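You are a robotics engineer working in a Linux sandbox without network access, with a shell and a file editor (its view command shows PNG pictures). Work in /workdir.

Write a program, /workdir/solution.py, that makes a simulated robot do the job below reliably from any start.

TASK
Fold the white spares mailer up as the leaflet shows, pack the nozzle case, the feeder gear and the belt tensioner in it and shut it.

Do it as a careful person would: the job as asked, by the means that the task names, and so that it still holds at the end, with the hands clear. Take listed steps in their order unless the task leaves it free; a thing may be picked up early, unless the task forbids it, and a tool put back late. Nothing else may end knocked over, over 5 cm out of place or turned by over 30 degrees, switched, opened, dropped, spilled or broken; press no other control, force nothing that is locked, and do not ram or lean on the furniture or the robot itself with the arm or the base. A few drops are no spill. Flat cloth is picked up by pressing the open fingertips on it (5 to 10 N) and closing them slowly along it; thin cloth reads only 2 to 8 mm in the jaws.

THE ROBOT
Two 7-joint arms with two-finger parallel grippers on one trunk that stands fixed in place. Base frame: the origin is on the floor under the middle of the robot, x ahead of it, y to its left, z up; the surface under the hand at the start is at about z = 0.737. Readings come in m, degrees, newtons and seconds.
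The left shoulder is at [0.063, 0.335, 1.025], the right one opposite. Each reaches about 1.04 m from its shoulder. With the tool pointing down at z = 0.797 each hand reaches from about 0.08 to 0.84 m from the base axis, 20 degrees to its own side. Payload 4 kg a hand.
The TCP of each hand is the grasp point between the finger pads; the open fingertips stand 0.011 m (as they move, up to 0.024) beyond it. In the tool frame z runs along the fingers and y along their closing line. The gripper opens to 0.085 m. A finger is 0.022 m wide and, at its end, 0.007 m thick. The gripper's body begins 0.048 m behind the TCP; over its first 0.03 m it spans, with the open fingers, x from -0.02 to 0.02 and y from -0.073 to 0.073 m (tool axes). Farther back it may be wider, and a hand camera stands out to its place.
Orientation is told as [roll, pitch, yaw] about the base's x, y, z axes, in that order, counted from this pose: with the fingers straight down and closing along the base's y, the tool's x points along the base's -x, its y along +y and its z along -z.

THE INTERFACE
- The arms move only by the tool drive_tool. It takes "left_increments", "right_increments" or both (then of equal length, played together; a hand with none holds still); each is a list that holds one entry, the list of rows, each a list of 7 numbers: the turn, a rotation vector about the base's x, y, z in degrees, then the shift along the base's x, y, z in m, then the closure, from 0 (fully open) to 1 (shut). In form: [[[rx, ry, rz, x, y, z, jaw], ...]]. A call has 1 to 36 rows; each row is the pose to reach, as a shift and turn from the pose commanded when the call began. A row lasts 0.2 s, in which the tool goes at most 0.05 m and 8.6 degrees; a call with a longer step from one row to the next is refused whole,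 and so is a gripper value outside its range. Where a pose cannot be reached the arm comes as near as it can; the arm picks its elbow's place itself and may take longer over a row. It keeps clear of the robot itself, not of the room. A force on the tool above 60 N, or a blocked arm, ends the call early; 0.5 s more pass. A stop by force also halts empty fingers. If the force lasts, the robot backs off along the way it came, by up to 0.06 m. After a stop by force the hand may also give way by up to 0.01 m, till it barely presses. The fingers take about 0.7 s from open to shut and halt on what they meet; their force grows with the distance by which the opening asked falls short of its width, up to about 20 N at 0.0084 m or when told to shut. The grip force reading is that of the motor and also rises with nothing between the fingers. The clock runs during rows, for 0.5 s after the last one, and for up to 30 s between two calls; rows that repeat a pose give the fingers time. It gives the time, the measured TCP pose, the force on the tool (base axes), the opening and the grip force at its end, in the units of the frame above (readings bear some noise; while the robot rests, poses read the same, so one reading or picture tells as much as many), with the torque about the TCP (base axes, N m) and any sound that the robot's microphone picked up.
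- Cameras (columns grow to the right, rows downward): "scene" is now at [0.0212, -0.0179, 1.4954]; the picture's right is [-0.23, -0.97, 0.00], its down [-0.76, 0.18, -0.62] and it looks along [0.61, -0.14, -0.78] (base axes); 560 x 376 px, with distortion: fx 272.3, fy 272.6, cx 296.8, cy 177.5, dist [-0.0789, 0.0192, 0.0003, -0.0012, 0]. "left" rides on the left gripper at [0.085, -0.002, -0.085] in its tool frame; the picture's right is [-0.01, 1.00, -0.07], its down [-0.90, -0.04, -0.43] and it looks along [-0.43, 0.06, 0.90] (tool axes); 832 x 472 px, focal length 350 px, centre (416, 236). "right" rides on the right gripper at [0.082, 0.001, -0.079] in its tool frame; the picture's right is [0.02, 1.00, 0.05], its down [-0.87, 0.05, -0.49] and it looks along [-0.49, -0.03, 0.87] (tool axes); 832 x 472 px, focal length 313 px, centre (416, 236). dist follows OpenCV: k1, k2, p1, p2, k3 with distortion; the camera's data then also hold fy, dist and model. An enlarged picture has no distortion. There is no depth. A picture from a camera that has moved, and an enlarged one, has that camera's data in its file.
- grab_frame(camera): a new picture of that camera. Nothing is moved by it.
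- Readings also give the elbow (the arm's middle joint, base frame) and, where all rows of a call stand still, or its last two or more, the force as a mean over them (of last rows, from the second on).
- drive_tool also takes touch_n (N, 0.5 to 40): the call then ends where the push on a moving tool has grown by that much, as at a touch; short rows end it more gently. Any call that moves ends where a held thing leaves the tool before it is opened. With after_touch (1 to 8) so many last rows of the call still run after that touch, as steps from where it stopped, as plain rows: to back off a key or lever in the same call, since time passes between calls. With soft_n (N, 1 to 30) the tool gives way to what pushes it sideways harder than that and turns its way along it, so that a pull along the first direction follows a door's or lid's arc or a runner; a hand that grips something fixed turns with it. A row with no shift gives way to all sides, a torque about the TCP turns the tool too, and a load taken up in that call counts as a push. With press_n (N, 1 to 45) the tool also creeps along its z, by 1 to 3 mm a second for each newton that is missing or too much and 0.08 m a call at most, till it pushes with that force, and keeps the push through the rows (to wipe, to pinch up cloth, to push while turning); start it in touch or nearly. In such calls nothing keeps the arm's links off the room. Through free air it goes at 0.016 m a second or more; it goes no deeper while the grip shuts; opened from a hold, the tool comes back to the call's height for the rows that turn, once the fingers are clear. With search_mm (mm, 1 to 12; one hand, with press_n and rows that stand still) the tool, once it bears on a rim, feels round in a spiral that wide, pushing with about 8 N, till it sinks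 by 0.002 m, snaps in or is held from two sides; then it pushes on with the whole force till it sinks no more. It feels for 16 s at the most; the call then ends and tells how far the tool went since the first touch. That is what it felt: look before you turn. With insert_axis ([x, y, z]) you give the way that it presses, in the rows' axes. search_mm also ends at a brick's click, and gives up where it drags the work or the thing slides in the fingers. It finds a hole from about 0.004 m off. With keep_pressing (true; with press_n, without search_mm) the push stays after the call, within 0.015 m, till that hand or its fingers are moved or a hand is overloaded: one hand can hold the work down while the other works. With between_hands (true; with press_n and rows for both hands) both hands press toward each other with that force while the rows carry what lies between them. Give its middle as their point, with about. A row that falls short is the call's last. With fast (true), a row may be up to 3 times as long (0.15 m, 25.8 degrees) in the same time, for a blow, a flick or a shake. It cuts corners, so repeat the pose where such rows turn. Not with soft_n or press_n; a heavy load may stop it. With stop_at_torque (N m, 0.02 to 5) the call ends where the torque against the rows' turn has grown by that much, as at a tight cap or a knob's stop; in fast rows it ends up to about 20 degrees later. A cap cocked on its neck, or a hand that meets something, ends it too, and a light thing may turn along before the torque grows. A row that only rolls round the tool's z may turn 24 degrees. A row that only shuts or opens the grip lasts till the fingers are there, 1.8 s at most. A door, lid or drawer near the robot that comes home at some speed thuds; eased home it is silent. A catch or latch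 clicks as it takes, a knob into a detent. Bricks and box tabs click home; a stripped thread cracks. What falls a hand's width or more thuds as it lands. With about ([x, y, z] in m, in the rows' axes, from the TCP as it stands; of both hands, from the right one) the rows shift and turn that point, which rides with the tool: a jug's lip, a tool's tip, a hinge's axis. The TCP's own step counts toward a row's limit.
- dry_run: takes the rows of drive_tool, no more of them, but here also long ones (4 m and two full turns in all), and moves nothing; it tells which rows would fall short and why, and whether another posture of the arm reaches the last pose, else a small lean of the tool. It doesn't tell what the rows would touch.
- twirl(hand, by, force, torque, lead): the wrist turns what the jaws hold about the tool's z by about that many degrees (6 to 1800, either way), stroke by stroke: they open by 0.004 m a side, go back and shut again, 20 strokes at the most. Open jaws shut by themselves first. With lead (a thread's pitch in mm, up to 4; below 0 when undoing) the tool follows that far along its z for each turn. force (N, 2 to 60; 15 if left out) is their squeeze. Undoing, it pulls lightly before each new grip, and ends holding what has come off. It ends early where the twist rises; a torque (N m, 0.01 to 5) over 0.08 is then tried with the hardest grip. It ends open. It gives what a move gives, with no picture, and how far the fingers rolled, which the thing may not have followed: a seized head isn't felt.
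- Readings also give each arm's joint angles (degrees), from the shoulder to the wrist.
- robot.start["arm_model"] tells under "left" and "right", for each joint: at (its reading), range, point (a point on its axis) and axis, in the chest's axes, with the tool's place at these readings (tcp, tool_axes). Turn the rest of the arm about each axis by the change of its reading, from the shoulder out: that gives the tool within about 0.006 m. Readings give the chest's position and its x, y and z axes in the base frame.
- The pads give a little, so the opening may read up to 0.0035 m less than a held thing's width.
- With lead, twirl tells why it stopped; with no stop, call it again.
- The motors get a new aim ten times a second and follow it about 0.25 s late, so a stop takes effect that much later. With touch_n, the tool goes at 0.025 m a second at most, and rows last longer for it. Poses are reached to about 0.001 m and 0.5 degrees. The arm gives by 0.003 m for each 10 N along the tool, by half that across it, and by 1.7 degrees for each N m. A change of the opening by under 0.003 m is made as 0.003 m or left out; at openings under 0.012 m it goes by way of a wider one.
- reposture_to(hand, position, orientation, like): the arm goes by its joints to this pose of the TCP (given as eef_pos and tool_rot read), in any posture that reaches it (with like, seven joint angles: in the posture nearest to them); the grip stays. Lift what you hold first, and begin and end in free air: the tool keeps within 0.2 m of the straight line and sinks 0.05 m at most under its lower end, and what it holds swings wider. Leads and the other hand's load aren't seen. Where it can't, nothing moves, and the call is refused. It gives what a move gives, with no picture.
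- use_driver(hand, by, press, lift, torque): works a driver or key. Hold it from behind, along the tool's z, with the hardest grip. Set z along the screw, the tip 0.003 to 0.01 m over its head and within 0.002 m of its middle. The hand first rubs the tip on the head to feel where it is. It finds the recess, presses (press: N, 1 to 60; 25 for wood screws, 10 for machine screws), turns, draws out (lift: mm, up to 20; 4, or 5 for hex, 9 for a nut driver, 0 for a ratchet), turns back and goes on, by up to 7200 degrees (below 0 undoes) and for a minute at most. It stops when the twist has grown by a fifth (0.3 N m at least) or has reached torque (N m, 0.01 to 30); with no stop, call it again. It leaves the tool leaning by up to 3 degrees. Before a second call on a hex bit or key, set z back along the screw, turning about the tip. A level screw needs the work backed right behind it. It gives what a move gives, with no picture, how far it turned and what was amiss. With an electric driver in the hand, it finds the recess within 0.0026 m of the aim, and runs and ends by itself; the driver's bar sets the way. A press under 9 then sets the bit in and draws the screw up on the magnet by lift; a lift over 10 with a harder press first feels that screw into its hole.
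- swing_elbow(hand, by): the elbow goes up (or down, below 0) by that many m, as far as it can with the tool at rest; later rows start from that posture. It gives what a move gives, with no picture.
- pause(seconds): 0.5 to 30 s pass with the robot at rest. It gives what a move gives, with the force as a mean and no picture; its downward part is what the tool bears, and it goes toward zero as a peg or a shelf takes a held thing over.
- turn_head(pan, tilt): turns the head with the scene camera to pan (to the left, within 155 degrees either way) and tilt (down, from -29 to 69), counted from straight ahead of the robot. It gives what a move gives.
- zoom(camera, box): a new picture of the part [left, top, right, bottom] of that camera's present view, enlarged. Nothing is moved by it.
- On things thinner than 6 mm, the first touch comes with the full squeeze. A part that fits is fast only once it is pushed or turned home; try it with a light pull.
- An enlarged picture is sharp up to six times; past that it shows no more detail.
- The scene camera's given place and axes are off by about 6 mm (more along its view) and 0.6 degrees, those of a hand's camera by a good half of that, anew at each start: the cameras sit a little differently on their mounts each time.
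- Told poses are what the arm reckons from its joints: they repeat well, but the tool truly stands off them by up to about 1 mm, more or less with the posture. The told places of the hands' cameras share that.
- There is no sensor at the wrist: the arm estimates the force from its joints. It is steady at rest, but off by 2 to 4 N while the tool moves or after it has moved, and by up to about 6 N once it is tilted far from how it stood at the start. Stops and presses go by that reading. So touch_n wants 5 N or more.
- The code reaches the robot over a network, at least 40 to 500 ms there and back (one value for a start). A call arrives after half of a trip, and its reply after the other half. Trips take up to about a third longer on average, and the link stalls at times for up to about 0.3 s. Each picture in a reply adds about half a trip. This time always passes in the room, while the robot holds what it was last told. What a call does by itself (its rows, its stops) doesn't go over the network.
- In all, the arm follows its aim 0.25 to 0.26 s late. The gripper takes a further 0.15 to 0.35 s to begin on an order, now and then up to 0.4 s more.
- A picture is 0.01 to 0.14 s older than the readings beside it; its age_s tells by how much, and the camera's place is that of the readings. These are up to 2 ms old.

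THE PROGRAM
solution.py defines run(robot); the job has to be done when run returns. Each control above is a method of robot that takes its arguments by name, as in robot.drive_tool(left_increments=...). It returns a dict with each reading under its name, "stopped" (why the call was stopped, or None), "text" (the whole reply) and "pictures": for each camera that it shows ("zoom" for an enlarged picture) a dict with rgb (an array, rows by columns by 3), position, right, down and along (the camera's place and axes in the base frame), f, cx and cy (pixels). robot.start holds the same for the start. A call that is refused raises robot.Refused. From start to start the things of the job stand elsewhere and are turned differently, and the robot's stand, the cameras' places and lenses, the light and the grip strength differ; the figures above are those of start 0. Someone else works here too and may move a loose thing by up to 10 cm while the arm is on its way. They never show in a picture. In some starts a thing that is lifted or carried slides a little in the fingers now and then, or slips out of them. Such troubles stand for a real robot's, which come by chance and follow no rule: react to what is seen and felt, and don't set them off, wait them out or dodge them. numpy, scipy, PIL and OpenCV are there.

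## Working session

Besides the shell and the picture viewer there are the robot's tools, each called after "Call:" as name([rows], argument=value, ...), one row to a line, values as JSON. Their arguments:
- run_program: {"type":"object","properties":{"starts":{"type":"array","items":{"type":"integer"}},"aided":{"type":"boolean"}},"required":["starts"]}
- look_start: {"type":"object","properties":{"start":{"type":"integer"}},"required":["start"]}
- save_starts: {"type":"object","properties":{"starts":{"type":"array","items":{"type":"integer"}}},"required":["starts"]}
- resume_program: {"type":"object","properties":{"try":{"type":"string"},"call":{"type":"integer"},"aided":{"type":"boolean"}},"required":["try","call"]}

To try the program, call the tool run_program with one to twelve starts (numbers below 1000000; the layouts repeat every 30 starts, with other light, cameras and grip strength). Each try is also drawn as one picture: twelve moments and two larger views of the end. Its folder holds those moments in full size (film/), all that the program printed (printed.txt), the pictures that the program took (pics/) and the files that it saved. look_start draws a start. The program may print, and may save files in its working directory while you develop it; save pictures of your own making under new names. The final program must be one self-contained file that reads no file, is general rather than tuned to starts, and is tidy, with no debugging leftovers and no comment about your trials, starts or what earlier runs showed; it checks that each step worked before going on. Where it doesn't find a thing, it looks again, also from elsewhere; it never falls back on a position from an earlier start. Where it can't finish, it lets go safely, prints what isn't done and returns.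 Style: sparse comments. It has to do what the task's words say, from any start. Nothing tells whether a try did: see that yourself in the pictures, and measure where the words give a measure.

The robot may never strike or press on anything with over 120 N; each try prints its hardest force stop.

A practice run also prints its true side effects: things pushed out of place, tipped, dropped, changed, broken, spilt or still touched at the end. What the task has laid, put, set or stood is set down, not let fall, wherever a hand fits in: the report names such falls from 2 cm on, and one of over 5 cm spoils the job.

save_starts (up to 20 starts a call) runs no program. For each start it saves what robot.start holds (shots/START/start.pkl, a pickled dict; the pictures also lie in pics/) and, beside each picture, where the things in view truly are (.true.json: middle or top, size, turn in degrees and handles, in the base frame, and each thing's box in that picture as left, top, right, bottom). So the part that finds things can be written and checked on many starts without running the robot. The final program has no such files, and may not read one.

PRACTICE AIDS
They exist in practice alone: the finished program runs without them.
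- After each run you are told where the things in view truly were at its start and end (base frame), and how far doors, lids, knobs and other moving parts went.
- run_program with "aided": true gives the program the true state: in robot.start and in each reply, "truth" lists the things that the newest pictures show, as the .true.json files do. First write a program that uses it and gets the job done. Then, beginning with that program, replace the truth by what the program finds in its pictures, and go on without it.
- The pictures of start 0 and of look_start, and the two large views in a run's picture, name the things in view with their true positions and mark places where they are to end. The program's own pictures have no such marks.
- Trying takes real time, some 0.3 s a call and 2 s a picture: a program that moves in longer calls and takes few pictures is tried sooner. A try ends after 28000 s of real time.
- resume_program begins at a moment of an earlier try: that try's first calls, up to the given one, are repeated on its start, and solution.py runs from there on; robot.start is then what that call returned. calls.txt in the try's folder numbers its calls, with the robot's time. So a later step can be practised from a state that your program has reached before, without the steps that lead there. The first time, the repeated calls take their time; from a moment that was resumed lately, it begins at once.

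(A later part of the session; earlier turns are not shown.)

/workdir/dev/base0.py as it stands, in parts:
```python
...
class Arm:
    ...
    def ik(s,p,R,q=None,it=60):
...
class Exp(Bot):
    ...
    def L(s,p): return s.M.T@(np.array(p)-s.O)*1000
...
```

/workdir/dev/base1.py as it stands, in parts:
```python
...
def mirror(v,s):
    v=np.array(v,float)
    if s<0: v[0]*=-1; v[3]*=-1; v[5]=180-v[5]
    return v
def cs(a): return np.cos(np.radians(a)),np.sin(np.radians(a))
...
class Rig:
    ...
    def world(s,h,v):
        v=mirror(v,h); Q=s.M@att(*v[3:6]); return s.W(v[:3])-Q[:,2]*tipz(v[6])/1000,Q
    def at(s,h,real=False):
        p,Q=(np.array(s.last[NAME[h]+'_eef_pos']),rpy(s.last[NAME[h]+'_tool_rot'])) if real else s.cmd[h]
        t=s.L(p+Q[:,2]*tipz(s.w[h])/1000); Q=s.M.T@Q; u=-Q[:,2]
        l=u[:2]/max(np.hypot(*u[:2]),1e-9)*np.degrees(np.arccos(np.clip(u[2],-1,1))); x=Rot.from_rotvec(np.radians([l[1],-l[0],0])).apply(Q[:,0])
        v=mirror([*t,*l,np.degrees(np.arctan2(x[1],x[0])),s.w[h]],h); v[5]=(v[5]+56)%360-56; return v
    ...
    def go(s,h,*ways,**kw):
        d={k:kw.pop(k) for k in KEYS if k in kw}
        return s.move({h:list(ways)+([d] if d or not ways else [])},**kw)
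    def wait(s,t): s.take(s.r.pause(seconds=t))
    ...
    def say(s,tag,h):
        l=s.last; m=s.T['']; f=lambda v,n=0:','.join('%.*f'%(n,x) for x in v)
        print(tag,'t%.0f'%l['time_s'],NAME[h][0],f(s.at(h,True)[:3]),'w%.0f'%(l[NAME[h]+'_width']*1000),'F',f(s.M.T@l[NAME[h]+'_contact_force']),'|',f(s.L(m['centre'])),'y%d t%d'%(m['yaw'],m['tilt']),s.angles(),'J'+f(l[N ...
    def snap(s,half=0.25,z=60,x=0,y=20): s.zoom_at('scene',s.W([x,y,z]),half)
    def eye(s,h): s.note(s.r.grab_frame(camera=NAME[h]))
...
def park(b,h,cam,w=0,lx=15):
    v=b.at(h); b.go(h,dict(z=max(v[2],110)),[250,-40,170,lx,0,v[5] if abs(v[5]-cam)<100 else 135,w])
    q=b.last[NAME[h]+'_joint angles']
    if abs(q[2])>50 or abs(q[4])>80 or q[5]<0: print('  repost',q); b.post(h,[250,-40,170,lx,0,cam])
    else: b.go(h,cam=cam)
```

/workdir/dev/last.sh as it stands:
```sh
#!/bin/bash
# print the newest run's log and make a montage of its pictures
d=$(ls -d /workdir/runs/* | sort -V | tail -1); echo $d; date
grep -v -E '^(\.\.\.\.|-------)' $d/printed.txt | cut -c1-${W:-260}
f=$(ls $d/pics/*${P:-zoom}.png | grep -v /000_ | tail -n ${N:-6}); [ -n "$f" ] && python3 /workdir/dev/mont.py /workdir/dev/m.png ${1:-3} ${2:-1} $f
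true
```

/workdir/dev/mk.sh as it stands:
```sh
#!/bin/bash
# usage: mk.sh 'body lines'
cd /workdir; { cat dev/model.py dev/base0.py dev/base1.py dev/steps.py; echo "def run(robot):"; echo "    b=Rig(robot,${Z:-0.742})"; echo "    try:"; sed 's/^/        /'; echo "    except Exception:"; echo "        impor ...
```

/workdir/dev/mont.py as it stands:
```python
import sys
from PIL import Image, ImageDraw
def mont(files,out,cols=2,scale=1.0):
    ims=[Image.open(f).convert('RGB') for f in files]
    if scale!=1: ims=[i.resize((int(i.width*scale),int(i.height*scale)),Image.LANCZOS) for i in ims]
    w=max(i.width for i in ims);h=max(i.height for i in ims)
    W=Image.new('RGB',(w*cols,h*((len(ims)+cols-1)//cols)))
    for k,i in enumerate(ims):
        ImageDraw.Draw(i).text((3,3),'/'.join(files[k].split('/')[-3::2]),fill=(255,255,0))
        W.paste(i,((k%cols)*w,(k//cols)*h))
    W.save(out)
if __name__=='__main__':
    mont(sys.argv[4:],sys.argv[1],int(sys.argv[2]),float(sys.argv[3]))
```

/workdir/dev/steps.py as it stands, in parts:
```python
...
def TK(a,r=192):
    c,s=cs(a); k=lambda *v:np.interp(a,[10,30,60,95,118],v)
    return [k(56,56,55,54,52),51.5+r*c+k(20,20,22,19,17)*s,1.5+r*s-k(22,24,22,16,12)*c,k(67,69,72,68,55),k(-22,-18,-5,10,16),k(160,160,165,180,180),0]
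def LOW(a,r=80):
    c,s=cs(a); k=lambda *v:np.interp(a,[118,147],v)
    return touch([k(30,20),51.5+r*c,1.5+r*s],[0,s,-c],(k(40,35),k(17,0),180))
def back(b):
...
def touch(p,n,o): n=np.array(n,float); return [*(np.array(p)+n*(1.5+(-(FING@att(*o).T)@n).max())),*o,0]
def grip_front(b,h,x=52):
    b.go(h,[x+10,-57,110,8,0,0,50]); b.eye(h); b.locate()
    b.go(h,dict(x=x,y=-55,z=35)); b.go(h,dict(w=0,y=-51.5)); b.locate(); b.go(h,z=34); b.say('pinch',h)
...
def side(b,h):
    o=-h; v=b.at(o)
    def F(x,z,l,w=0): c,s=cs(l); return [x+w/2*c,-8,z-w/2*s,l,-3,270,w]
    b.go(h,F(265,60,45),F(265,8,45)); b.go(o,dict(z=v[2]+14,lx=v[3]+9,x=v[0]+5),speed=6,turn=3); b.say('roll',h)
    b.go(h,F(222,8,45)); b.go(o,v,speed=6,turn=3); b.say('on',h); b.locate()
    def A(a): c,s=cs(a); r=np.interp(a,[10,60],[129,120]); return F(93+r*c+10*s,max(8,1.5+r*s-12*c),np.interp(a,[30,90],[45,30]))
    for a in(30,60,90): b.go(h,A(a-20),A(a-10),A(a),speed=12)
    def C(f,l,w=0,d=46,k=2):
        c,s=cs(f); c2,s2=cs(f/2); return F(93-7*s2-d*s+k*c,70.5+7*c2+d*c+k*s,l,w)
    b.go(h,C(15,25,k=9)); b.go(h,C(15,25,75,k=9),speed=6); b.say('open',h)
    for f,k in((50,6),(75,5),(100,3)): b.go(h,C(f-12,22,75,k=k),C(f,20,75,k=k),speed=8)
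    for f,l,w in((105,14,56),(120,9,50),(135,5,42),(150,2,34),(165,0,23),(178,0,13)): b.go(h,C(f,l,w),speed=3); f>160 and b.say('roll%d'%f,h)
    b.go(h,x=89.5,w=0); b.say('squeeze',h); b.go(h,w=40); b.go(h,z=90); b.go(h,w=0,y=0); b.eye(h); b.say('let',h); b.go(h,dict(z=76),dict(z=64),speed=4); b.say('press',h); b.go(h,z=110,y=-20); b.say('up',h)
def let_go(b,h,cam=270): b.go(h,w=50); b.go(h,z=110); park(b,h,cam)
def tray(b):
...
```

```bash
cd /workdir && N=4 P='[mt]' dev/last.sh 2 0.7
```

```text
/workdir/runs/027_start21
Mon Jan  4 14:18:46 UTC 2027
pinch t154 l 51,-52,34 w3 F 1,-1,1 | 0,0,2 y-90 t0 bw=82 fw=90 lbe=-6 
  t171 r 171,27,61 w0 F 3,0,0 | 0,0,2 y-90 t0 bw=68 rbe=88 
fe t183 r 66,-23,28 w0 F 0,-0,-1 | 0,0,2 y-90 t0 rfe=152 
  t184 r 150,-25,61 w0 F 1,-1,-0 | 0,0,2 y-90 t0 rfe=89 
pinch t210 r 52,-51,35 w3 F 0,-0,1 | 0,1,2 y-90 t0 bw=70 
  t227 l 170,27,60 w0 F 1,2,-0 | 0,0,2 y-90 t0 lbe=89 
fe t239 l 65,-24,28 w0 F -1,2,3 | 0,0,2 y-90 t0 bw=71 lfe=153 
  t241 l 150,-26,59 w0 F 1,-0,1 | 0,0,2 y-90 t0 lfe=90 
roll t245 l 265,-9,8 w0 F -1,1,1 | 0,1,22 y-90 t10 fw=87 row=7 
on t247 l 222,-9,9 w0 F -1,1,-0 | 0,1,2 y-90 t0 fw=90 liw=5 low=10 lwt=5 row=1 
open t255 l 123,-9,108 w75 F -0,-0,2 | 0,0,2 y-90 t0 low=90 
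roll165 t268 l 84,-8,27 w22 F 2,-0,3 | 0,0,2 y-90 t0 liw=92 lwt=72 
roll178 t269 l 88,-8,26 w14 F 4,-0,5 | 0,0,2 y-90 t0 liw=103 
squeeze t270 l 90,-8,26 w9 F 4,-0,3 | 0,0,2 y-90 t0 lbe=90 liw=111 lwt=69 
let t274 l 91,-1,92 w13 F -2,-3,4 | 1,1,2 y-90 t0 lbe=85 liw=54 low=45 lwt=44 
press t276 l 92,-0,70 w11 F -2,-3,14 | 1,-0,2 y-90 t0 liw=62 low=32 lwt=62 
up t277 l 91,-16,111 w6 F 0,6,1 | -3,-5,5 y-88 t4 fw=93 liw=46 low=52 lwt=37 
   (left tool)
pinch t303 l 52,-52,34 w3 F 0,-1,2 | 0,0,2 y-90 t0 fw=90 liw=45 low=40 lwt=32 
roll t307 r 266,-8,10 w0 F 2,1,-1 | 1,-1,20 y-90 t10 fw=86 
on t309 r 223,-9,9 w0 F 2,0,-2 | 0,1,2 y-90 t0 fw=90 riw=5 row=10 rwt=5 
open t318 r 123,-8,110 w75 F 0,-0,-1 | -0,-1,2 y-90 t0 rbe=90 row=90 
roll165 t330 r 84,-8,28 w23 F -2,-1,2 | -0,-1,2 y-90 t0 riw=88 rwt=75 
roll178 t331 r 89,-9,26 w15 F -3,-1,2 | 1,-1,2 y-90 t0 riw=101 rwt=72 
squeeze t332 r 91,-8,26 w9 F -1,-1,2 | -0,-1,2 y-90 t0 riw=111 rwt=69 
let t336 r 93,-0,92 w12 F 0,-2,3 | -1,0,2 y-90 t0 rbe=85 riw=54 row=44 rwt=43 
press t339 r 93,-1,69 w12 F 4,-3,7 | -1,0,2 y-90 t0 riw=61 row=31 rwt=62 
up t340 r 92,-16,113 w6 F 0,4,1 | 3,-7,4 y-92 t3 fw=93 riw=43 rwt=37 
tray t354 r 250,-40,171 w3 F 0,-1,0 | 362,-36,25 y90 t14 bw=70 fw=83 riw=31 row=39 rwt=25 
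```

```bash
cd /workdir && sed -i "s/print('-'\*2400)/print('-'*1500)/" dev/mk.sh; grep -n -E ' 2(3[89]|4[0-3])\.' runs/027_start21/calls.txt; cat >> dev/steps.py <<'E'
def nudge(b,h):
    def P(a): c,s=cs(a); return touch([60,51.5+195*c,1.5+195*s],[0,s,-c],(60,16,270))
    b.go(h,[190,0,120,40,0,270,0],[190,135,180,60,16],P(66)); b.go(h,P(80),P(92),P(100),speed=15); b.eye(h); b.say('nudge',h); b.wait(1); b.go(h,P(85),P(74),speed=15); b.go(h,dict(x=190),[200,0,120,40,0,270,0]); b.say('',h)
E
dev/mk.sh <<'E'
b.say('',L); nudge(b,L); side(b,L); b.snap(.2)
E
```

```text
95:95 239.4 s pause
96:96 241.1 s drive_tool
97:97 243.4 s drive_tool
```

Call:
resume_program(try="027_start21", call=96, aided=true)

```text
start 21: the program ran to its end; ended at 245 s after 3 calls; force stops 0; side effects: spares front is still touched; picture: runs/028_start21/film.png
truly, at the start (base frame, m): white spares mailer middle [0.596, -0.07, 0.743], turned -84.0 degrees; nozzle case middle [0.775, 0.205, 0.75], turned 95.0 degrees; white spares mailer inside top [0.6, -0.069, 0.745], turned -84.0 degrees; feeder gear middle [0.678, -0.369, 0.751], turned 49.0 degrees; belt tensioner middle [0.565, -0.376, 0.75], turned 6.0 degrees; white spares mailer left wall top middle [0.578, 0.095, 0.743], turned to -0.0 degrees (shut 90.0, open 0.0); white spares mailer left outer wall middle [0.582, 0.058, 0.743], turned to -0.0 degrees (shut 90.0, open 0.0); white spares mailer left inner wall middle [0.574, 0.132, 0.743], turned to -0.0 degrees (shut 90.0, open 0.0); white spares mailer left front ear middle [0.5, 0.033, 0.743], turned to -0.0 degrees (shut 90.0, open 0.0); white spares mailer left back ear middle [0.668, 0.052, 0.743], turned to 0.0 degrees (shut 90.0, open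 0.0); white spares mailer front wall middle [0.511, -0.079, 0.743], turned to -0.0 degrees (shut 90.0, open 0.0); white spares mailer back wall middle [0.682, -0.06, 0.743], turned to -0.0 degrees (shut 90.0, open 0.0); white spares mailer left lid wing middle [0.753, 0.056, 0.743], turned to 0.0 degrees (shut 90.0, open 0.0); white spares mailer lid middle [0.765, -0.051, 0.743], turned to -0.0 degrees (shut 90.0, open 0.0); white spares mailer right front ear middle [0.524, -0.191, 0.743], turned to -0.0 degrees (shut 90.0, open 0.0); white spares mailer right outer wall middle [0.61, -0.197, 0.743], turned to -0.0 degrees (shut 90.0, open 0.0)
truly, at the end (base frame, m): white spares mailer middle [0.571, -0.004, 0.744], turned -90.0 degrees; nozzle case middle [0.775, 0.205, 0.75], turned 95.0 degrees; white spares mailer inside top [0.575, -0.004, 0.745], turned -90.0 degrees; feeder gear middle [0.678, -0.369, 0.751], turned 49.0 degrees; belt tensioner middle [0.565, -0.376, 0.75], turned 6.0 degrees; white spares mailer right front ear middle [0.543, -0.095, 0.777], turned to 88.9 degrees (shut 90.0, open 0.0); white spares mailer front wall middle [0.52, -0.004, 0.778], turned to 90.1 degrees (shut 90.0, open 0.0); white spares mailer right back ear middle [0.612, -0.095, 0.782], turned to 87.8 degrees (shut 90.0, open 0.0); white spares mailer right outer wall middle [0.572, -0.132, 0.744], turned to 0.3 degrees (shut 90.0, open 0.0); white spares mailer back wall middle [0.634, -0.004, 0.776], turned to 71.6 degrees (shut 90.0, open 0.0); white spares mailer right wall top middle [0.572, -0.17, 0.744], turned to 0.5 degrees (shut 90.0, open 0.0); white spares mailer left lid wing middle [0.661, 0.103, 0.856], turned to -1.3 degrees (shut 90.0, open 0.0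); white spares mailer left front ear middle [0.543, 0.086, 0.777], turned to 89.8 degrees (shut 90.0, open 0.0); white spares mailer lid middle [0.66, -0.004, 0.856], turned to 0.3 degrees (shut 90.0, open 0.0); white spares mailer right inner wall middle [0.572, -0.207, 0.745], turned to 0.3 degrees (shut 90.0, open 0.0); white spares mailer left back ear middle [0.612, 0.086, 0.782], turned to 88.5 degrees (shut 90.0, open 0.0)
truly, parts that move: white spares mailer left wall top turns from 90 (shut) to 0 (open) degrees: -0 at the start, -0.4 to -0 on the way, -0.4 at the end; white spares mailer left outer wall turns from 90 (shut) to 0 (open) degrees: -0 at the start, -0 to 0.5 on the way, 0.1 at the end; white spares mailer left inner wall turns from 90 (shut) to 0 (open) degrees: -0 at the start, -0 to 0.4 on the way, 0.4 at the end; white spares mailer left front ear turns from 90 (shut) to 0 (open) degrees: -0 at the start, -0.8 to 153.2 on the way, 89.8 at the end; white spares mailer left back ear turns from 90 (shut) to 0 (open) degrees: 0 at the start, -6 to 152.2 on the way, 88.5 at the end; white spares mailer front wall turns from 90 (shut) to 0 (open) degrees: -0 at the start, -0 to 91.6 on the way, 90.1 at the end; white spares mailer back wall turns from 90 (shut) to 0 (open) degrees: -0 at the start, -0 to 97.1 on the way, 71.6 at the end; white spares mailer left lid wing turns from 90 (shut) to 0 (open) degrees: 0 at the start, -1.3 to 0 on the way, -1.3 at the end
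 t241 l 150,-26,59 w0 F 1,-0,1 | 0,0,2 y-90 t0 bw=72 fw=90 lbe=88 lfe=90 rbe=88 rfe=89 
['left hand out of reach, approached as far as the arm can: row 7 (row 7: joint 7 at its end (1 is at the shoulder); short by 0.003 m and 1.0 degrees)'] [-12.6, 86.2, -80.5, 5.6, 19.6, 110.5, 173.6] [27.5, 43.8, 2.0, 90.9, -12.6, 42.8, -107.0]
abort t245 r 51,-51,35 w3 F 0,0,1 | 0,0,2 y-90 t0  
abort t245 l 190,133,180 w0 F 1,-0,-0 | 0,0,2 y-90 t0  
 else [])},**kw)
           ~~~~~~^^^^^^^^^^^^^^^^^^^^^^^^^^^^^^^^^^^^^^^^^^^^^^^^^^^^
  File "solution.py", line 196, in move
    r=s.take(s.r.drive_tool(**args,**kw)); n=36
  File "solution.py", line 165, in take
    if bad: print(bad,r['left_joint angles'],r['right_joint angles']); s.say('abort',R); s.say('abort',L); s.snap(); raise RuntimeError
                                                                                                                     ^^^^^^^^^^^^^^^^^^
RuntimeError

-------------------------------------------------------------------------------------------------------------------------------------------------------------------------------------------------------------------------------------------------------------------------------------------------------------------------------------------------------------------------------------------------------------------------------------------------------------------------------------------------------------------------------------------------------------------------------------------------------------------------------------------------------------------------------------------------------------------------------------------------------------------------------------------------------------------------------------------------------------------------------------------------------------------------------------------------------------------------------------------------------------------------------------------------------------------------------------------------------------------------------------------------------------------------------------------------------------------------------------------------------------------------------------------------------------------------------------------------------------------------------------------------------------------------------------------------------------------------------------------------------------------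-----------------------------------------
```

```bash
cd /workdir && N=4 P='[mt]' dev/last.sh 2 0.7
```

```text
/workdir/runs/028_start21
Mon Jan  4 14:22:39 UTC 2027
 t241 l 150,-26,59 w0 F 1,-0,1 | 0,0,2 y-90 t0 bw=72 fw=90 lbe=88 lfe=90 rbe=88 rfe=89 
['left hand out of reach, approached as far as the arm can: row 7 (row 7: joint 7 at its end (1 is at the shoulder); short by 0.003 m and 1.0 degrees)'] [-12.6, 86.2, -80.5, 5.6, 19.6, 110.5, 173.6] [27.5, 43.8, 2.0, 90.9, -12.6, 42.8, -107.0]
abort t245 r 51,-51,35 w3 F 0,0,1 | 0,0,2 y-90 t0  
abort t245 l 190,133,180 w0 F 1,-0,-0 | 0,0,2 y-90 t0  
 else [])},**kw)
           ~~~~~~^^^^^^^^^^^^^^^^^^^^^^^^^^^^^^^^^^^^^^^^^^^^^^^^^^^^
  File "solution.py", line 196, in move
    r=s.take(s.r.drive_tool(**args,**kw)); n=36
  File "solution.py", line 165, in take
    if bad: print(bad,r['left_joint angles'],r['right_joint angles']); s.say('abort',R); s.say('abort',L); s.snap(); raise RuntimeError
                                                                                                                     ^^^^^^^^^^^^^^^^^^
RuntimeError
```

```bash
cd /workdir && cat >> dev/steps.py <<'E'
def nudge(b,h):
    b.go(h,[190,0,120,40,0,250,0],[190,*TK(62)[1:]],TK(62)); b.go(h,TK(80),TK(92),TK(106),speed=15); b.eye(h); b.say('nudge',h); b.wait(1); b.go(h,TK(90),TK(76),speed=15); b.go(h,dict(x=190),[200,0,120,40,0,250,0]); b.say('',h)
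E
dev/mk.sh <<'E'
b.say('',L); nudge(b,L); side(b,L); b.snap(.2)
E
```

```text
(no output)
```

Call:
resume_program(try="027_start21", call=96, aided=true)

```text
start 21: the program ran to its end; ended at 292 s after 33 calls; force stops 0; side effects: spares front is still touched; picture: runs/029_start21/film.png
truly, at the start (base frame, m): white spares mailer middle [0.596, -0.07, 0.743], turned -84.0 degrees; nozzle case middle [0.775, 0.205, 0.75], turned 95.0 degrees; white spares mailer inside top [0.6, -0.069, 0.745], turned -84.0 degrees; feeder gear middle [0.678, -0.369, 0.751], turned 49.0 degrees; belt tensioner middle [0.565, -0.376, 0.75], turned 6.0 degrees; white spares mailer left wall top middle [0.578, 0.095, 0.743], turned to -0.0 degrees (shut 90.0, open 0.0); white spares mailer left outer wall middle [0.582, 0.058, 0.743], turned to -0.0 degrees (shut 90.0, open 0.0); white spares mailer left inner wall middle [0.574, 0.132, 0.743], turned to -0.0 degrees (shut 90.0, open 0.0); white spares mailer left front ear middle [0.5, 0.033, 0.743], turned to -0.0 degrees (shut 90.0, open 0.0); white spares mailer left back ear middle [0.668, 0.052, 0.743], turned to 0.0 degrees (shut 90.0, open 0.0); white spares mailer front wall middle [0.511, -0.079, 0.743], turned to -0.0 degrees (shut 90.0, open 0.0); white spares mailer back wall middle [0.682, -0.06, 0.743], turned to -0.0 degrees (shut 90.0, open 0.0); white spares mailer left lid wing middle [0.753, 0.056, 0.743], turned to 0.0 degrees (shut 90.0, open 0.0); white spares mailer lid middle [0.765, -0.051, 0.743], turned to -0.0 degrees (shut 90.0, open 0.0); white spares mailer right front ear middle [0.524, -0.191, 0.743], turned to -0.0 degrees (shut 90.0, open 0.0); white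 spares mailer right outer wall middle [0.61, -0.197, 0.743], turned to -0.0 degrees (shut 90.0, open 0.0)
truly, at the end (base frame, m): white spares mailer middle [0.572, -0.004, 0.744], turned -90.0 degrees; nozzle case middle [0.775, 0.205, 0.75], turned 95.0 degrees; white spares mailer inside top [0.576, -0.004, 0.745], turned -90.0 degrees; feeder gear middle [0.678, -0.369, 0.751], turned 49.0 degrees; belt tensioner middle [0.565, -0.376, 0.75], turned 6.0 degrees; white spares mailer right front ear middle [0.543, -0.094, 0.777], turned to 88.9 degrees (shut 90.0, open 0.0); white spares mailer front wall middle [0.52, -0.004, 0.778], turned to 89.9 degrees (shut 90.0, open 0.0); white spares mailer left wall top middle [0.571, 0.086, 0.813], turned to 79.9 degrees (shut 90.0, open 0.0); white spares mailer left lid wing middle [0.639, 0.104, 0.861], turned to -1.3 degrees (shut 90.0, open 0.0); white spares mailer right back ear middle [0.606, -0.095, 0.78], turned to 87.7 degrees (shut 90.0, open 0.0); white spares mailer left inner wall middle [0.571, 0.082, 0.78], turned to 99.4 degrees (shut 90.0, open 0.0); white spares mailer left outer wall middle [0.571, 0.09, 0.778], turned to 89.7 degrees (shut 90.0, open 0.0); white spares mailer left front ear middle [0.542, 0.086, 0.777], turned to 89.5 degrees (shut 90.0, open 0.0); white spares mailer right outer wall middle [0.572, -0.132, 0.744], turned to 0.5 degrees (shut 90.0, open 0.0); white spares mailer back wall middle [0.628, -0.004, 0.778], turned to 82.0 degrees (shut 90.0, open 0.0); white spares mailer lid middle [0.639, -0.004, 0.861], turned to 0.9 degrees (shut 90.0, open 0.0)
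truly, parts that move: white spares mailer left wall top turns from 90 (shut) to 0 (open) degrees: -0 at the start, -0.4 to 82.4 on the way, 79.9 at the end; white spares mailer left outer wall turns from 90 (shut) to 0 (open) degrees: -0 at the start, -0 to 90.4 on the way, 89.7 at the end; white spares mailer left inner wall turns from 90 (shut) to 0 (open) degrees: -0 at the start, -0 to 110.4 on the way, 99.4 at the end; white spares mailer left front ear turns from 90 (shut) to 0 (open) degrees: -0 at the start, -0 to 90.1 on the way, 89.5 at the end; white spares mailer left back ear turns from 90 (shut) to 0 (open) degrees: 0 at the start, 0 to 90.7 on the way, 89.4 at the end; white spares mailer front wall turns from 90 (shut) to 0 (open) degrees: -0 at the start, -0 to 92.7 on the way, 89.9 at the end; white spares mailer back wall turns from 90 (shut) to 0 (open) degrees: -0 at the start, -0 to 92.7 on the way, 82 at the end; white spares mailer left lid wing turns from 90 (shut) to 0 (open) degrees: 0 at the start, -1.3 to 0 on the way, -1.3 at the end
 t241 l 150,-26,59 w0 F 1,-0,1 | 0,0,2 y-90 t0 bw=72 fw=90 lbe=88 lfe=90 rbe=88 rfe=89 
nudge t250 l 55,17,190 w0 F 2,3,0 | 0,0,4 y-89 t3 bw=93 fw=93 l=13 
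 t258 l 201,0,120 w0 F 0,0,1 | 0,1,2 y-90 t0 bw=82 fw=90 l=1 
roll t261 l 266,-7,8 w0 F 1,0,0 | 0,0,21 y-90 t9 fw=87 row=7 
on t264 l 224,-8,8 w0 F -1,2,1 | 0,1,2 y-90 t0 fw=90 liw=5 low=9 lwt=5 row=1 
open t272 l 123,-7,109 w75 F 1,-0,2 | 0,0,2 y-90 t0 low=90 
roll165 t283 l 84,-7,29 w24 F 4,-0,3 | 0,0,2 y-90 t0 liw=80 lwt=82 
roll178 t284 l 87,-7,27 w17 F 5,-2,4 | -1,0,2 y-90 t0 liw=92 lwt=78 
squeeze t286 l 90,-7,27 w9 F 3,-0,4 | 0,0,2 y-90 t0 liw=110 lwt=70 
let t289 l 89,0,91 w0 F 1,-2,1 | 0,0,2 y-90 t0 liw=108 
   heard click
press t291 l 88,1,73 w0 F -0,-3,16 | 0,0,2 y-90 t0 lbe=91 liw=99 lwt=80 
up t292 l 90,-19,111 w0 F 1,0,1 | 0,0,2 y-90 t0  
------------------------------------------------------------------------------------------------------------------------------------------------------------------------------------------------------------------------------------------------------------------------------------------------------------------------------------------------------------------------------------------------------------------------------------------------------------------------------------------------------------------------------------------------------------------------------------------------------------------------------------------------------------------------------------------------------------------------------------------------------------------------------------------------------------------------------------------------------------------------------------------------------------------------------------------------------------------------------------------------------------------------------------------------------------------------------------------------------------------------------------------------------------------------------------------------------------------------------------------------------------------------------------------------------------------------------------------------------------------------------------------------------------------------------------------------------------------------------------------------------------------------------------------------------------
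```

```bash
cd /workdir && N=4 P='[mt]' dev/last.sh 2 0.7
```

```text
/workdir/runs/029_start21
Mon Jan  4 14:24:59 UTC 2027
 t241 l 150,-26,59 w0 F 1,-0,1 | 0,0,2 y-90 t0 bw=72 fw=90 lbe=88 lfe=90 rbe=88 rfe=89 
nudge t250 l 55,17,190 w0 F 2,3,0 | 0,0,4 y-89 t3 bw=93 fw=93 l=13 
 t258 l 201,0,120 w0 F 0,0,1 | 0,1,2 y-90 t0 bw=82 fw=90 l=1 
roll t261 l 266,-7,8 w0 F 1,0,0 | 0,0,21 y-90 t9 fw=87 row=7 
on t264 l 224,-8,8 w0 F -1,2,1 | 0,1,2 y-90 t0 fw=90 liw=5 low=9 lwt=5 row=1 
open t272 l 123,-7,109 w75 F 1,-0,2 | 0,0,2 y-90 t0 low=90 
roll165 t283 l 84,-7,29 w24 F 4,-0,3 | 0,0,2 y-90 t0 liw=80 lwt=82 
roll178 t284 l 87,-7,27 w17 F 5,-2,4 | -1,0,2 y-90 t0 liw=92 lwt=78 
squeeze t286 l 90,-7,27 w9 F 3,-0,4 | 0,0,2 y-90 t0 liw=110 lwt=70 
let t289 l 89,0,91 w0 F 1,-2,1 | 0,0,2 y-90 t0 liw=108 
   heard click
press t291 l 88,1,73 w0 F -0,-3,16 | 0,0,2 y-90 t0 lbe=91 liw=99 lwt=80 
up t292 l 90,-19,111 w0 F 1,0,1 | 0,0,2 y-90 t0  
```

```bash
cd /workdir
python3 - <<'E'
s=open('/workdir/dev/steps.py').read()
a=s.index("    for f,l,w in((105,14,56)"); c=s.index('def let_go')
s=s[:a]+'''    b.go(h,*[C(f,l,w) for f,l,w in((105,14,56),(120,9,50),(135,5,42),(150,2,34),(165,0,23))],speed=3); b.say('roll',h)
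    b.go(h,[86.5,8,20,0,-22,270,18],speed=3,turn=4); b.say('lean',h)
    for z in(16,13,11): b.go(h,z=z); b.say('z%d'%z,h)
    b.go(h,x=89,w=12); b.say('w12',h); b.go(h,x=89.5,w=0); b.say('squeeze',h)
    for z in(9,7,5): b.go(h,z=z); b.say('z%d'%z,h)
    b.go(h,w=30); b.say('open',h); b.go(h,z=3); b.say('z3',h); b.go(h,z=100,y=-20); b.say('up',h)
'''+s[c:]
open('/workdir/dev/steps.py','w').write(s)
E
tail -3 runs/029_start21/calls.txt
dev/mk.sh <<'E'
b.say('',L); park(b,L,0); let_go(b,R); grip_front(b,L); side(b,R); let_go(b,L,90); park(b,R,90); b.snap(.2); b.say('tray',R)
E
```

```text
127 291.2 s drive_tool
128 292.2 s drive_tool
129 292.2 s zoom
```

Call:
resume_program(try="029_start21", call=128, aided=true)

```text
start 21: the program ran to its end; ended at 366 s after 44 calls; force stops 0; side effects: none; picture: runs/030_start21/film.png
truly, at the start (base frame, m): white spares mailer middle [0.596, -0.07, 0.743], turned -84.0 degrees; nozzle case middle [0.775, 0.205, 0.75], turned 95.0 degrees; white spares mailer inside top [0.6, -0.069, 0.745], turned -84.0 degrees; feeder gear middle [0.678, -0.369, 0.751], turned 49.0 degrees; belt tensioner middle [0.565, -0.376, 0.75], turned 6.0 degrees; white spares mailer left wall top middle [0.578, 0.095, 0.743], turned to -0.0 degrees (shut 90.0, open 0.0); white spares mailer left outer wall middle [0.582, 0.058, 0.743], turned to -0.0 degrees (shut 90.0, open 0.0); white spares mailer left inner wall middle [0.574, 0.132, 0.743], turned to -0.0 degrees (shut 90.0, open 0.0); white spares mailer left front ear middle [0.5, 0.033, 0.743], turned to -0.0 degrees (shut 90.0, open 0.0); white spares mailer left back ear middle [0.668, 0.052, 0.743], turned to 0.0 degrees (shut 90.0, open 0.0);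 white spares mailer front wall middle [0.511, -0.079, 0.743], turned to -0.0 degrees (shut 90.0, open 0.0); white spares mailer back wall middle [0.682, -0.06, 0.743], turned to -0.0 degrees (shut 90.0, open 0.0); white spares mailer left lid wing middle [0.753, 0.056, 0.743], turned to 0.0 degrees (shut 90.0, open 0.0); white spares mailer lid middle [0.765, -0.051, 0.743], turned to -0.0 degrees (shut 90.0, open 0.0); white spares mailer right front ear middle [0.524, -0.191, 0.743], turned to -0.0 degrees (shut 90.0, open 0.0); white spares mailer right outer wall middle [0.61, -0.197, 0.743], turned to -0.0 degrees (shut 90.0, open 0.0)
truly, at the end (base frame, m): white spares mailer middle [0.572, -0.005, 0.743], turned -90.0 degrees; nozzle case middle [0.775, 0.205, 0.75], turned 95.0 degrees; white spares mailer inside top [0.576, -0.005, 0.745], turned -90.0 degrees; feeder gear middle [0.678, -0.369, 0.751], turned 49.0 degrees; belt tensioner middle [0.565, -0.376, 0.75], turned 6.0 degrees; white spares mailer right lid wing middle [0.638, -0.112, 0.861], turned to 1.3 degrees (shut 90.0, open 0.0); white spares mailer left lid wing middle [0.638, 0.103, 0.861], turned to -1.3 degrees (shut 90.0, open 0.0); white spares mailer right wall top middle [0.573, -0.095, 0.813], turned to 87.9 degrees (shut 90.0, open 0.0); white spares mailer left wall top middle [0.572, 0.086, 0.813], turned to 79.9 degrees (shut 90.0, open 0.0); white spares mailer right outer wall middle [0.573, -0.098, 0.778], turned to 89.6 degrees (shut 90.0, open 0.0); white spares mailer right front ear middle [0.544, -0.095, 0.777], turned to 89.4 degrees (shut 90.0, open 0.0); white spares mailer left outer wall middle [0.572, 0.089, 0.778], turned to 89.7 degrees (shut 90.0, open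 0.0); white spares mailer left front ear middle [0.543, 0.085, 0.777], turned to 89.5 degrees (shut 90.0, open 0.0); white spares mailer right inner wall middle [0.573, -0.091, 0.779], turned to 91.5 degrees (shut 90.0, open 0.0); white spares mailer left inner wall middle [0.572, 0.082, 0.78], turned to 99.4 degrees (shut 90.0, open 0.0); white spares mailer right back ear middle [0.606, -0.095, 0.779], turned to 89.4 degrees (shut 90.0, open 0.0)
truly, parts that move: white spares mailer left wall top turns from 90 (shut) to 0 (open) degrees: -0 at the start, -0.4 to 82.4 on the way, 79.9 at the end; white spares mailer left outer wall turns from 90 (shut) to 0 (open) degrees: -0 at the start, -0 to 90.4 on the way, 89.7 at the end; white spares mailer left inner wall turns from 90 (shut) to 0 (open) degrees: -0 at the start, -0 to 110.4 on the way, 99.4 at the end; white spares mailer left front ear turns from 90 (shut) to 0 (open) degrees: -0 at the start, -0 to 90.1 on the way, 89.5 at the end; white spares mailer left back ear turns from 90 (shut) to 0 (open) degrees: 0 at the start, 0 to 90.7 on the way, 89.4 at the end; white spares mailer front wall turns from 90 (shut) to 0 (open) degrees: -0 at the start, -0 to 92.7 on the way, 89.6 at the end; white spares mailer back wall turns from 90 (shut) to 0 (open) degrees: -0 at the start, -0 to 92.7 on the way, 82.9 at the end; white spares mailer left lid wing turns from 90 (shut) to 0 (open) degrees: 0 at the start, -1.3 to 0 on the way, -1.3 at the end
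 r 222,-9,8 w0 F 4,0,-1 | 0,1,2 y-90 t0 riw=5 row=10 rwt=6 
open t329 r 123,-8,109 w75 F 1,-1,-0 | -0,-1,2 y-90 t0 rbe=90 row=90 
roll t338 r 84,-7,29 w23 F -1,-1,4 | -0,-1,1 y-90 t0 riw=74 rwt=88 
lean t340 r 84,6,25 w21 F -2,-10,9 | -1,2,1 y-89 t0 riw=82 rwt=85 
z16 t340 r 84,7,23 w22 F -1,-10,12 | -1,2,1 y-89 t0  
z13 t341 r 84,7,22 w22 F -2,-8,15 | -1,2,1 y-89 t0  
z11 t342 r 84,8,21 w22 F -2,-7,15 | -1,2,1 y-89 t0 riw=84 rwt=83 
w12 t343 r 86,8,20 w16 F -4,-6,14 | -1,2,1 y-89 t0 riw=99 rwt=74 
squeeze t345 r 89,8,19 w10 F -0,-8,13 | -1,3,2 y-89 t0 riw=108 rwt=72 
z9 t346 r 89,9,18 w10 F 1,-8,15 | -1,3,2 y-89 t0 riw=104 rwt=76 
   heard click
z7 t347 r 89,9,17 w10 F 1,-8,17 | -1,3,2 y-89 t0 riw=100 rwt=80 
z5 t348 r 89,9,17 w10 F 1,-10,20 | -1,3,2 y-89 t0  
open t350 r 88,8,10 w30 F -2,-7,9 | -1,1,2 y-89 t0 riw=92 rwt=88 
z3 t350 r 88,8,10 w30 F -2,-7,11 | -1,1,2 y-89 t0  
up t352 r 90,-20,100 w30 F -2,-2,0 | 1,-1,1 y-90 t0  
tray t366 r 250,-40,170 w0 F 1,-0,0 | 1,-1,1 y-90 t0  
---------------------------------------------------------------------------------------------------------------------------------------------------------------------------------------------------------------------------------------------------------------------------------------------------------------------------------------------------------------------------------------------------------------------------------------------------------------------------------------------------------------------------------------------------------------------------------------------------------------------------------------------------------------------------------------------------------------------------------------------------------------------------------------------------------------------------------------------------------------------------------------------------------------------------------------------------------------------------------------------------------------------------------------------------------------------------------------------------------------------------------------------------------------------------------------------------------------------------------------------------------------------------------------------------------------------------------------------------------------------------------------------------------------------------------------------------------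---------------------------------------------------------------------------------------------------
```

```bash
cd /workdir && N=1 P='[mt]' dev/last.sh 1 1
```

```text
/workdir/runs/030_start21
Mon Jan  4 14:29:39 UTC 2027
 t292 l 89,-19,111 w0 F 1,0,1 | 0,0,2 y-90 t0 bw=82 fw=90 lbe=89 lfe=90 liw=99 low=90 lwt=80 rbe=88 rfe=89 
pinch t316 l 52,-52,36 w3 F 2,-0,2 | 0,0,2 y-90 t0  
roll t319 r 265,-8,8 w0 F 2,1,0 | -0,-1,22 y-90 t9  
on t321 r 222,-9,8 w0 F 4,0,-1 | 0,1,2 y-90 t0 riw=5 row=10 rwt=6 
open t329 r 123,-8,109 w75 F 1,-1,-0 | -0,-1,2 y-90 t0 rbe=90 row=90 
roll t338 r 84,-7,29 w23 F -1,-1,4 | -0,-1,1 y-90 t0 riw=74 rwt=88 
lean t340 r 84,6,25 w21 F -2,-10,9 | -1,2,1 y-89 t0 riw=82 rwt=85 
z16 t340 r 84,7,23 w22 F -1,-10,12 | -1,2,1 y-89 t0  
z13 t341 r 84,7,22 w22 F -2,-8,15 | -1,2,1 y-89 t0  
z11 t342 r 84,8,21 w22 F -2,-7,15 | -1,2,1 y-89 t0 riw=84 rwt=83 
w12 t343 r 86,8,20 w16 F -4,-6,14 | -1,2,1 y-89 t0 riw=99 rwt=74 
squeeze t345 r 89,8,19 w10 F -0,-8,13 | -1,3,2 y-89 t0 riw=108 rwt=72 
z9 t346 r 89,9,18 w10 F 1,-8,15 | -1,3,2 y-89 t0 riw=104 rwt=76 
   heard click
z7 t347 r 89,9,17 w10 F 1,-8,17 | -1,3,2 y-89 t0 riw=100 rwt=80 
z5 t348 r 89,9,17 w10 F 1,-10,20 | -1,3,2 y-89 t0  
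open t350 r 88,8,10 w30 F -2,-7,9 | -1,1,2 y-89 t0 riw=92 rwt=88 
z3 t350 r 88,8,10 w30 F -2,-7,11 | -1,1,2 y-89 t0  
up t352 r 90,-20,100 w30 F -2,-2,0 | 1,-1,1 y-90 t0  
tray t366 r 250,-40,170 w0 F 1,-0,0 | 1,-1,1 y-90 t0  
```

```bash
cd /workdir
cat >> dev/steps.py <<'E'
def pick(b,name):
    t=b.T[name]; h=R if t['centre'][1]<0 else L; p=b.L(t['centre']); best=None
    for k in(0,180):
        cam=(t['yaw']-b.T['']['yaw']+k) if name!='feeder gear' else 90+k
        for lean in(10,20,30,-10,-20,-30):
            c,s=cs(cam); v=mirror([p[0],p[1],3+11*abs(np.sin(np.radians(lean))),lean*c,lean*s,cam,t['size'][1]*1000],h); v[5]=(v[5]+56)%360-56
            q,e=b.arm[h].ik(*b.world(h,v)); cost=abs(lean-10)+(e>1e-3)*1e3+(abs(q[6])>165)*500+(q[3]<25)*500
            if best is None or cost<best[0]: best=(cost,v,lean)
    cost,v,lean=best; print(name,cost,np.round(v)); w=v[6]
    b.go(h,[*v[:2],150,*v[3:6],w+25],dict(z=30)); b.go(h,z=v[2],speed=10); b.go(h,w=w-10); b.wait(.5); b.go(h,z=150); b.say('got',h)
    return h,lean,w,v[2]
def pack(b):
    for name,x,x2 in(('nozzle case',-15,-25),('belt tensioner',20,36),('feeder gear',5,None)):
        h,lean,w,z=pick(b,name)
        b.go(h,[250,-20,150,0,-lean,270],[x*h,8,110],dict(z=z+25)); b.go(h,z=z+3.5,speed=6); b.go(h,w=w+7); b.go(h,z=45); b.say('put',h)
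        if x2:
            b.go(h,[h*(x-np.sign(x)*(w/2+16)),8,45,0,-10,270,0],dict(z=10)); b.go(h,x=h*(x2-np.sign(x)*5),speed=10); b.go(h,x=0,z=50)
        b.go(h,z=110,y=0); b.eye(h); print(np.round(b.L(b.T[name]['centre'])),b.T[name]['yaw']); park(b,h,135)
def tuck(b,h):
    def P(e,w=0): c,s=cs(e-4); return [52,63-40*s,168.6+40*c,90,0,e-4,w]
    b.go(h,[160,68,208,90,0,-4,60],dict(x=52)); b.go(h,P(0)); b.wait(.5); b.say('pinch',h)
    b.go(h,*[P(e) for e in np.linspace(8,112,14)]); b.say('tuck',h); b.snap(.2,110); b.go(h,P(95),P(80),P(62)); b.go(h,w=40); b.go(h,x=160); b.say('',h)
def wing(b,h,w=15):
    def P(e,w=70): c,s=cs(e); return [82.3+42*c+4*s,50-42*s+8*c+w/2,118,70,0,180,w]
    b.go(h,[200,60,160,70,0,180,70],[170,130,118],dict(x=124)); b.go(h,*[P(e) for e in(0,15,30,45)],speed=12); b.say('w45',h); b.go(h,*[P(e) for e in(60,75,90)],speed=12); b.say('w90',h)
    b.go(h,dict(x=72,y=35,w=52),dict(x=50,y=36,w=44),speed=4); b.say('in',h); b.go(h,dict(y=57.5-w/2,w=w),speed=2); b.wait(5); b.say('hem',h); b.snap(.2,110)
    b.go(h,dict(y=36,w=44),speed=4); b.go(h,dict(x=75,w=52),dict(x=150),speed=10); b.say('out',h)
def tent(l,e,lean,v=50):
    c,s=cs(l); C=np.array([51.5-98.5*s,70.5+98.5*c]); c2,s2=cs(l+e); F=C+v*np.array([-s2,c2])+1.5*np.array([c2,s2])
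    c3,s3=cs(lean); d=np.array([c3,-s3]); n=np.array([c,s]); w=((C-F)@n+1.5)/(d@n); return F+d*w/2,w
def close(b,h):
    def P(l,e,v=50,more=0):
        lean=np.interp(l,[25,55,66],[0,-14,-28]); m,w=tent(l,e,lean,v); return [0,m[0]+more/2,m[1],0,lean,0,w+more]
    b.go(h,[150,-60,240,10,-10,0,70],[0,40,235,10,-5]); b.go(h,P(-5,50,more=30)); b.go(h,P(0,70,more=20),P(3,90,more=10),P(4,110),speed=6); b.say('tent',h); b.snap(.2,110)
    for l,e,v in((12,110,50),(20,110,50),(30,111,50),(40,113,50),(48,114,50),(54,114,48),(60,112,42),(66,110,34)): b.go(h,P(l,e,v),speed=4); b.say('l%d'%l,h); l in(30,54) and b.snap(.2,110)
    b.go(h,dict(z=b.at(h)[2]+60,w=85),speed=10); b.say('free',h); b.snap(.2,110)
E
dev/mk.sh <<'E'
b.T.update({'nozzle case':dict(centre=[0.775, 0.205, 0.75],size=[.059,.038],yaw=95),'feeder gear':dict(centre=[0.678, -0.369, 0.751],size=[.046,.046],yaw=49),'belt tensioner':dict(centre=[0.565, -0.376, 0.75],size=[.057,.025],yaw=6)})
pack(b); b.go(L,cam=0); grip_front(b,L); tuck(b,R); wing(b,R); park(b,R,0); let_go(b,L,180); grip_front(b,R,25); wing(b,L); park(b,L,180); let_go(b,R,0); b.snap(.2,110); b.say('ready',R)
E
```

```text
(no output)
```

Call:
resume_program(try="030_start21", call=171, aided=true)

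```text
start 21: the program ran to its end; ended at 559 s after 99 calls; force stops 0; side effects: none; picture: runs/031_start21/film.png
truly, at the start (base frame, m): white spares mailer middle [0.596, -0.07, 0.743], turned -84.0 degrees; nozzle case middle [0.775, 0.205, 0.75], turned 95.0 degrees; white spares mailer inside top [0.6, -0.069, 0.745], turned -84.0 degrees; feeder gear middle [0.678, -0.369, 0.751], turned 49.0 degrees; belt tensioner middle [0.565, -0.376, 0.75], turned 6.0 degrees; white spares mailer left wall top middle [0.578, 0.095, 0.743], turned to -0.0 degrees (shut 90.0, open 0.0); white spares mailer left outer wall middle [0.582, 0.058, 0.743], turned to -0.0 degrees (shut 90.0, open 0.0); white spares mailer left inner wall middle [0.574, 0.132, 0.743], turned to -0.0 degrees (shut 90.0, open 0.0); white spares mailer left front ear middle [0.5, 0.033, 0.743], turned to -0.0 degrees (shut 90.0, open 0.0); white spares mailer left back ear middle [0.668, 0.052, 0.743], turned to 0.0 degrees (shut 90.0, open 0.0); white spares mailer front wall middle [0.511, -0.079, 0.743], turned to -0.0 degrees (shut 90.0, open 0.0); white spares mailer back wall middle [0.682, -0.06, 0.743], turned to -0.0 degrees (shut 90.0, open 0.0); white spares mailer left lid wing middle [0.753, 0.056, 0.743], turned to 0.0 degrees (shut 90.0, open 0.0); white spares mailer lid middle [0.765, -0.051, 0.743], turned to -0.0 degrees (shut 90.0, open 0.0); white spares mailer right front ear middle [0.524, -0.191, 0.743], turned to -0.0 degrees (shut 90.0, open 0.0); white spares mailer right outer wall middle [0.61, -0.197, 0.743], turned to -0.0 degrees (shut 90.0, open 0.0)
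truly, at the end (base frame, m): white spares mailer middle [0.571, -0.005, 0.743], turned -90.0 degrees; nozzle case middle [0.583, 0.034, 0.753], turned 177.0 degrees; white spares mailer inside top [0.575, -0.005, 0.745], turned -90.0 degrees; feeder gear middle [0.579, -0.009, 0.754], turned -132.0 degrees; belt tensioner middle [0.581, -0.061, 0.753], turned -176.0 degrees; white spares mailer left lid wing middle [0.601, 0.075, 0.863], turned to 94.3 degrees (shut 90.0, open 0.0); white spares mailer right lid wing middle [0.602, -0.085, 0.863], turned to 95.4 degrees (shut 90.0, open 0.0); white spares mailer left wall top middle [0.571, 0.085, 0.813], turned to 79.9 degrees (shut 90.0, open 0.0); white spares mailer right wall top middle [0.572, -0.095, 0.813], turned to 87.8 degrees (shut 90.0, open 0.0); white spares mailer right outer wall middle [0.572, -0.099, 0.778], turned to 89.6 degrees (shut 90.0, open 0.0); white spares mailer left outer wall middle [0.571, 0.088, 0.778], turned to 89.7 degrees (shut 90.0, open 0.0); white spares mailer right front ear middle [0.543, -0.095, 0.776], turned to 89.5 degrees (shut 90.0, open 0.0); white spares mailer left front ear middle [0.542, 0.085, 0.776], turned to 89.5 degrees (shut 90.0, open 0.0); white spares mailer left inner wall middle [0.571, 0.081, 0.78], turned to 99.4 degrees (shut 90.0, open 0.0); white spares mailer right inner wall middle [0.572, -0.092, 0.779], turned to 91.6 degrees (shut 90.0, open 0.0); white spares mailer left back ear middle [0.6, 0.085, 0.777], turned to 89.5 degrees (shut 90.0, open 0.0)
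truly, parts that move: white spares mailer left wall top turns from 90 (shut) to 0 (open) degrees: -0 at the start, -0 to 79.9 on the way, 79.9 at the end; white spares mailer left outer wall turns from 90 (shut) to 0 (open) degrees: -0 at the start, -0 to 89.7 on the way, 89.7 at the end; white spares mailer left inner wall turns from 90 (shut) to 0 (open) degrees: -0 at the start, -0 to 99.4 on the way, 99.4 at the end; white spares mailer left front ear turns from 90 (shut) to 0 (open) degrees: -0 at the start, -0 to 89.5 on the way, 89.5 at the end; white spares mailer left back ear turns from 90 (shut) to 0 (open) degrees: 0 at the start, 0 to 89.5 on the way, 89.5 at the end; white spares mailer front wall turns from 90 (shut) to 0 (open) degrees: -0 at the start, -0 to 91.1 on the way, 90.2 at the end; white spares mailer back wall turns from 90 (shut) to 0 (open) degrees: -0 at the start, -0 to 91.1 on the way, 88.6 at the end; white spares mailer left lid wing turns from 90 (shut) to 0 (open) degrees: 0 at the start, -1.3 to 160.6 on the way, 94.3 at the end
. 12.] -132.0
pinch t468 l 52,-53,35 w3 F -0,-1,4 | -0,-1,2 y-90 t0  
pinch t477 r 52,66,208 w3 F 5,3,1 | -0,-1,1 y-90 t0 l=4 
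tuck t480 r 52,25,157 w3 F 5,2,4 | -0,-1,1 y-90 t0 tf=110 
 t485 r 161,28,190 w40 F 5,2,1 | -0,-1,1 y-90 t0 l=1 
w45 t492 r 115,62,118 w70 F 4,3,-1 | 1,-2,3 y-91 t1 rlw=36 
w90 t493 r 87,43,119 w70 F 5,3,0 | -0,-1,3 y-90 t1 rlw=91 
in t496 r 50,36,118 w44 F 6,2,-0 | -1,-1,2 y-90 t0 rlw=136 tf=55 
hem t503 r 50,50,118 w14 F 6,2,-0 | -0,-1,2 y-90 t0 l=-1 rlw=163 
out t508 r 150,36,118 w52 F 4,1,-1 | -0,-1,2 y-90 t0 bw=89 rlw=96 
pinch t528 r 25,-51,35 w3 F -0,-1,1 | 0,0,2 y-90 t0  
w45 t533 l 115,61,118 w70 F -1,2,-1 | -0,-1,3 y-90 t1 bw=91 fw=91 llw=38 
w90 t535 l 86,43,118 w71 F -1,3,0 | 0,0,2 y-90 t1 llw=90 l=4 
in t537 l 50,35,118 w43 F 1,1,2 | 1,-0,1 y-90 t0 llw=135 l=0 
hem t545 l 50,49,118 w15 F 2,-2,-0 | 0,0,1 y-90 t0 llw=161 tf=46 
out t549 l 150,36,118 w52 F 2,1,1 | 0,0,2 y-90 t0 bw=89 llw=94 
ready t559 r 250,-40,170 w0 F -0,-0,-0 | -0,-1,1 y-90 t0  
------------------------------------------------------------------------------------------------------------------------------------------------------------------------------------------------------------------------------------------------------------------------------------------------------------------------------------------------------------------------------------------------------------------------------------------------------------------------------------------------------------------------------------------------------------------------------------------------------------------------------------------------------------------------------------------------------------------------------------------------------------------------------------------------------------------------------------------------------------------------------------------------------------------------------------------------------------------------------------------------------------------------------------------------------------------------------------------------------------------------------------------------------------------------------------------------------------------------------------------------------------------------------------------------------------------------------------------------------------------------------------------------------------------------------------------------------------------------------------------------------------------------------------------------------------
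```

```bash
cd /workdir && N=6 P='[mt]' dev/last.sh 3 .6
```

```text
/workdir/runs/031_start21
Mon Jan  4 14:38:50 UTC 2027
nozzle case 0.0 [210. 203.   5.  10.  -1.  -5.  38.]
got t376 l 211,201,150 w38 F 0,1,-0 | 0,0,1 y-90 t0 low=90 lwt=80 rbe=89 rfe=89 riw=92 row=90 rwt=88 
put t390 l 16,7,45 w45 F 2,1,0 | 0,0,1 y-90 t0 bw=83 fw=90 lfe=90 liw=99 
   (left tool)
[-33.  11.  11.] 180.0
belt tensioner 0.0 [371.  -7.   5.  -1.  10.  96.  25.]
got t409 r 371,-6,149 w25 F 0,-1,1 | 0,0,1 y-90 t0 lbe=89 
put t421 r 20,8,45 w32 F -1,-1,0 | 0,0,1 y-90 t0  
[55. 10. 11.] -176.0
feeder gear 0.0 [364. 106.   5.   0.  10.  90.  46.]
got t440 r 364,106,149 w46 F -1,1,0 | 0,0,1 y-90 t0  
   (left tool)
put t452 r 5,8,45 w53 F -2,-2,-0 | 0,0,1 y-90 t0  
[ 4.  8. 12.] -132.0
pinch t468 l 52,-53,35 w3 F -0,-1,4 | -0,-1,2 y-90 t0  
pinch t477 r 52,66,208 w3 F 5,3,1 | -0,-1,1 y-90 t0 l=4 
tuck t480 r 52,25,157 w3 F 5,2,4 | -0,-1,1 y-90 t0 tf=110 
 t485 r 161,28,190 w40 F 5,2,1 | -0,-1,1 y-90 t0 l=1 
w45 t492 r 115,62,118 w70 F 4,3,-1 | 1,-2,3 y-91 t1 rlw=36 
w90 t493 r 87,43,119 w70 F 5,3,0 | -0,-1,3 y-90 t1 rlw=91 
in t496 r 50,36,118 w44 F 6,2,-0 | -1,-1,2 y-90 t0 rlw=136 tf=55 
hem t503 r 50,50,118 w14 F 6,2,-0 | -0,-1,2 y-90 t0 l=-1 rlw=163 
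out t508 r 150,36,118 w52 F 4,1,-1 | -0,-1,2 y-90 t0 bw=89 rlw=96 
pinch t528 r 25,-51,35 w3 F -0,-1,1 | 0,0,2 y-90 t0  
w45 t533 l 115,61,118 w70 F -1,2,-1 | -0,-1,3 y-90 t1 bw=91 fw=91 llw=38 
w90 t535 l 86,43,118 w71 F -1,3,0 | 0,0,2 y-90 t1 llw=90 l=4 
in t537 l 50,35,118 w43 F 1,1,2 | 1,-0,1 y-90 t0 llw=135 l=0 
hem t545 l 50,49,118 w15 F 2,-2,-0 | 0,0,1 y-90 t0 llw=161 tf=46 
out t549 l 150,36,118 w52 F 2,1,1 | 0,0,2 y-90 t0 bw=89 llw=94 
ready t559 r 250,-40,170 w0 F -0,-0,-0 | -0,-1,1 y-90 t0  
```

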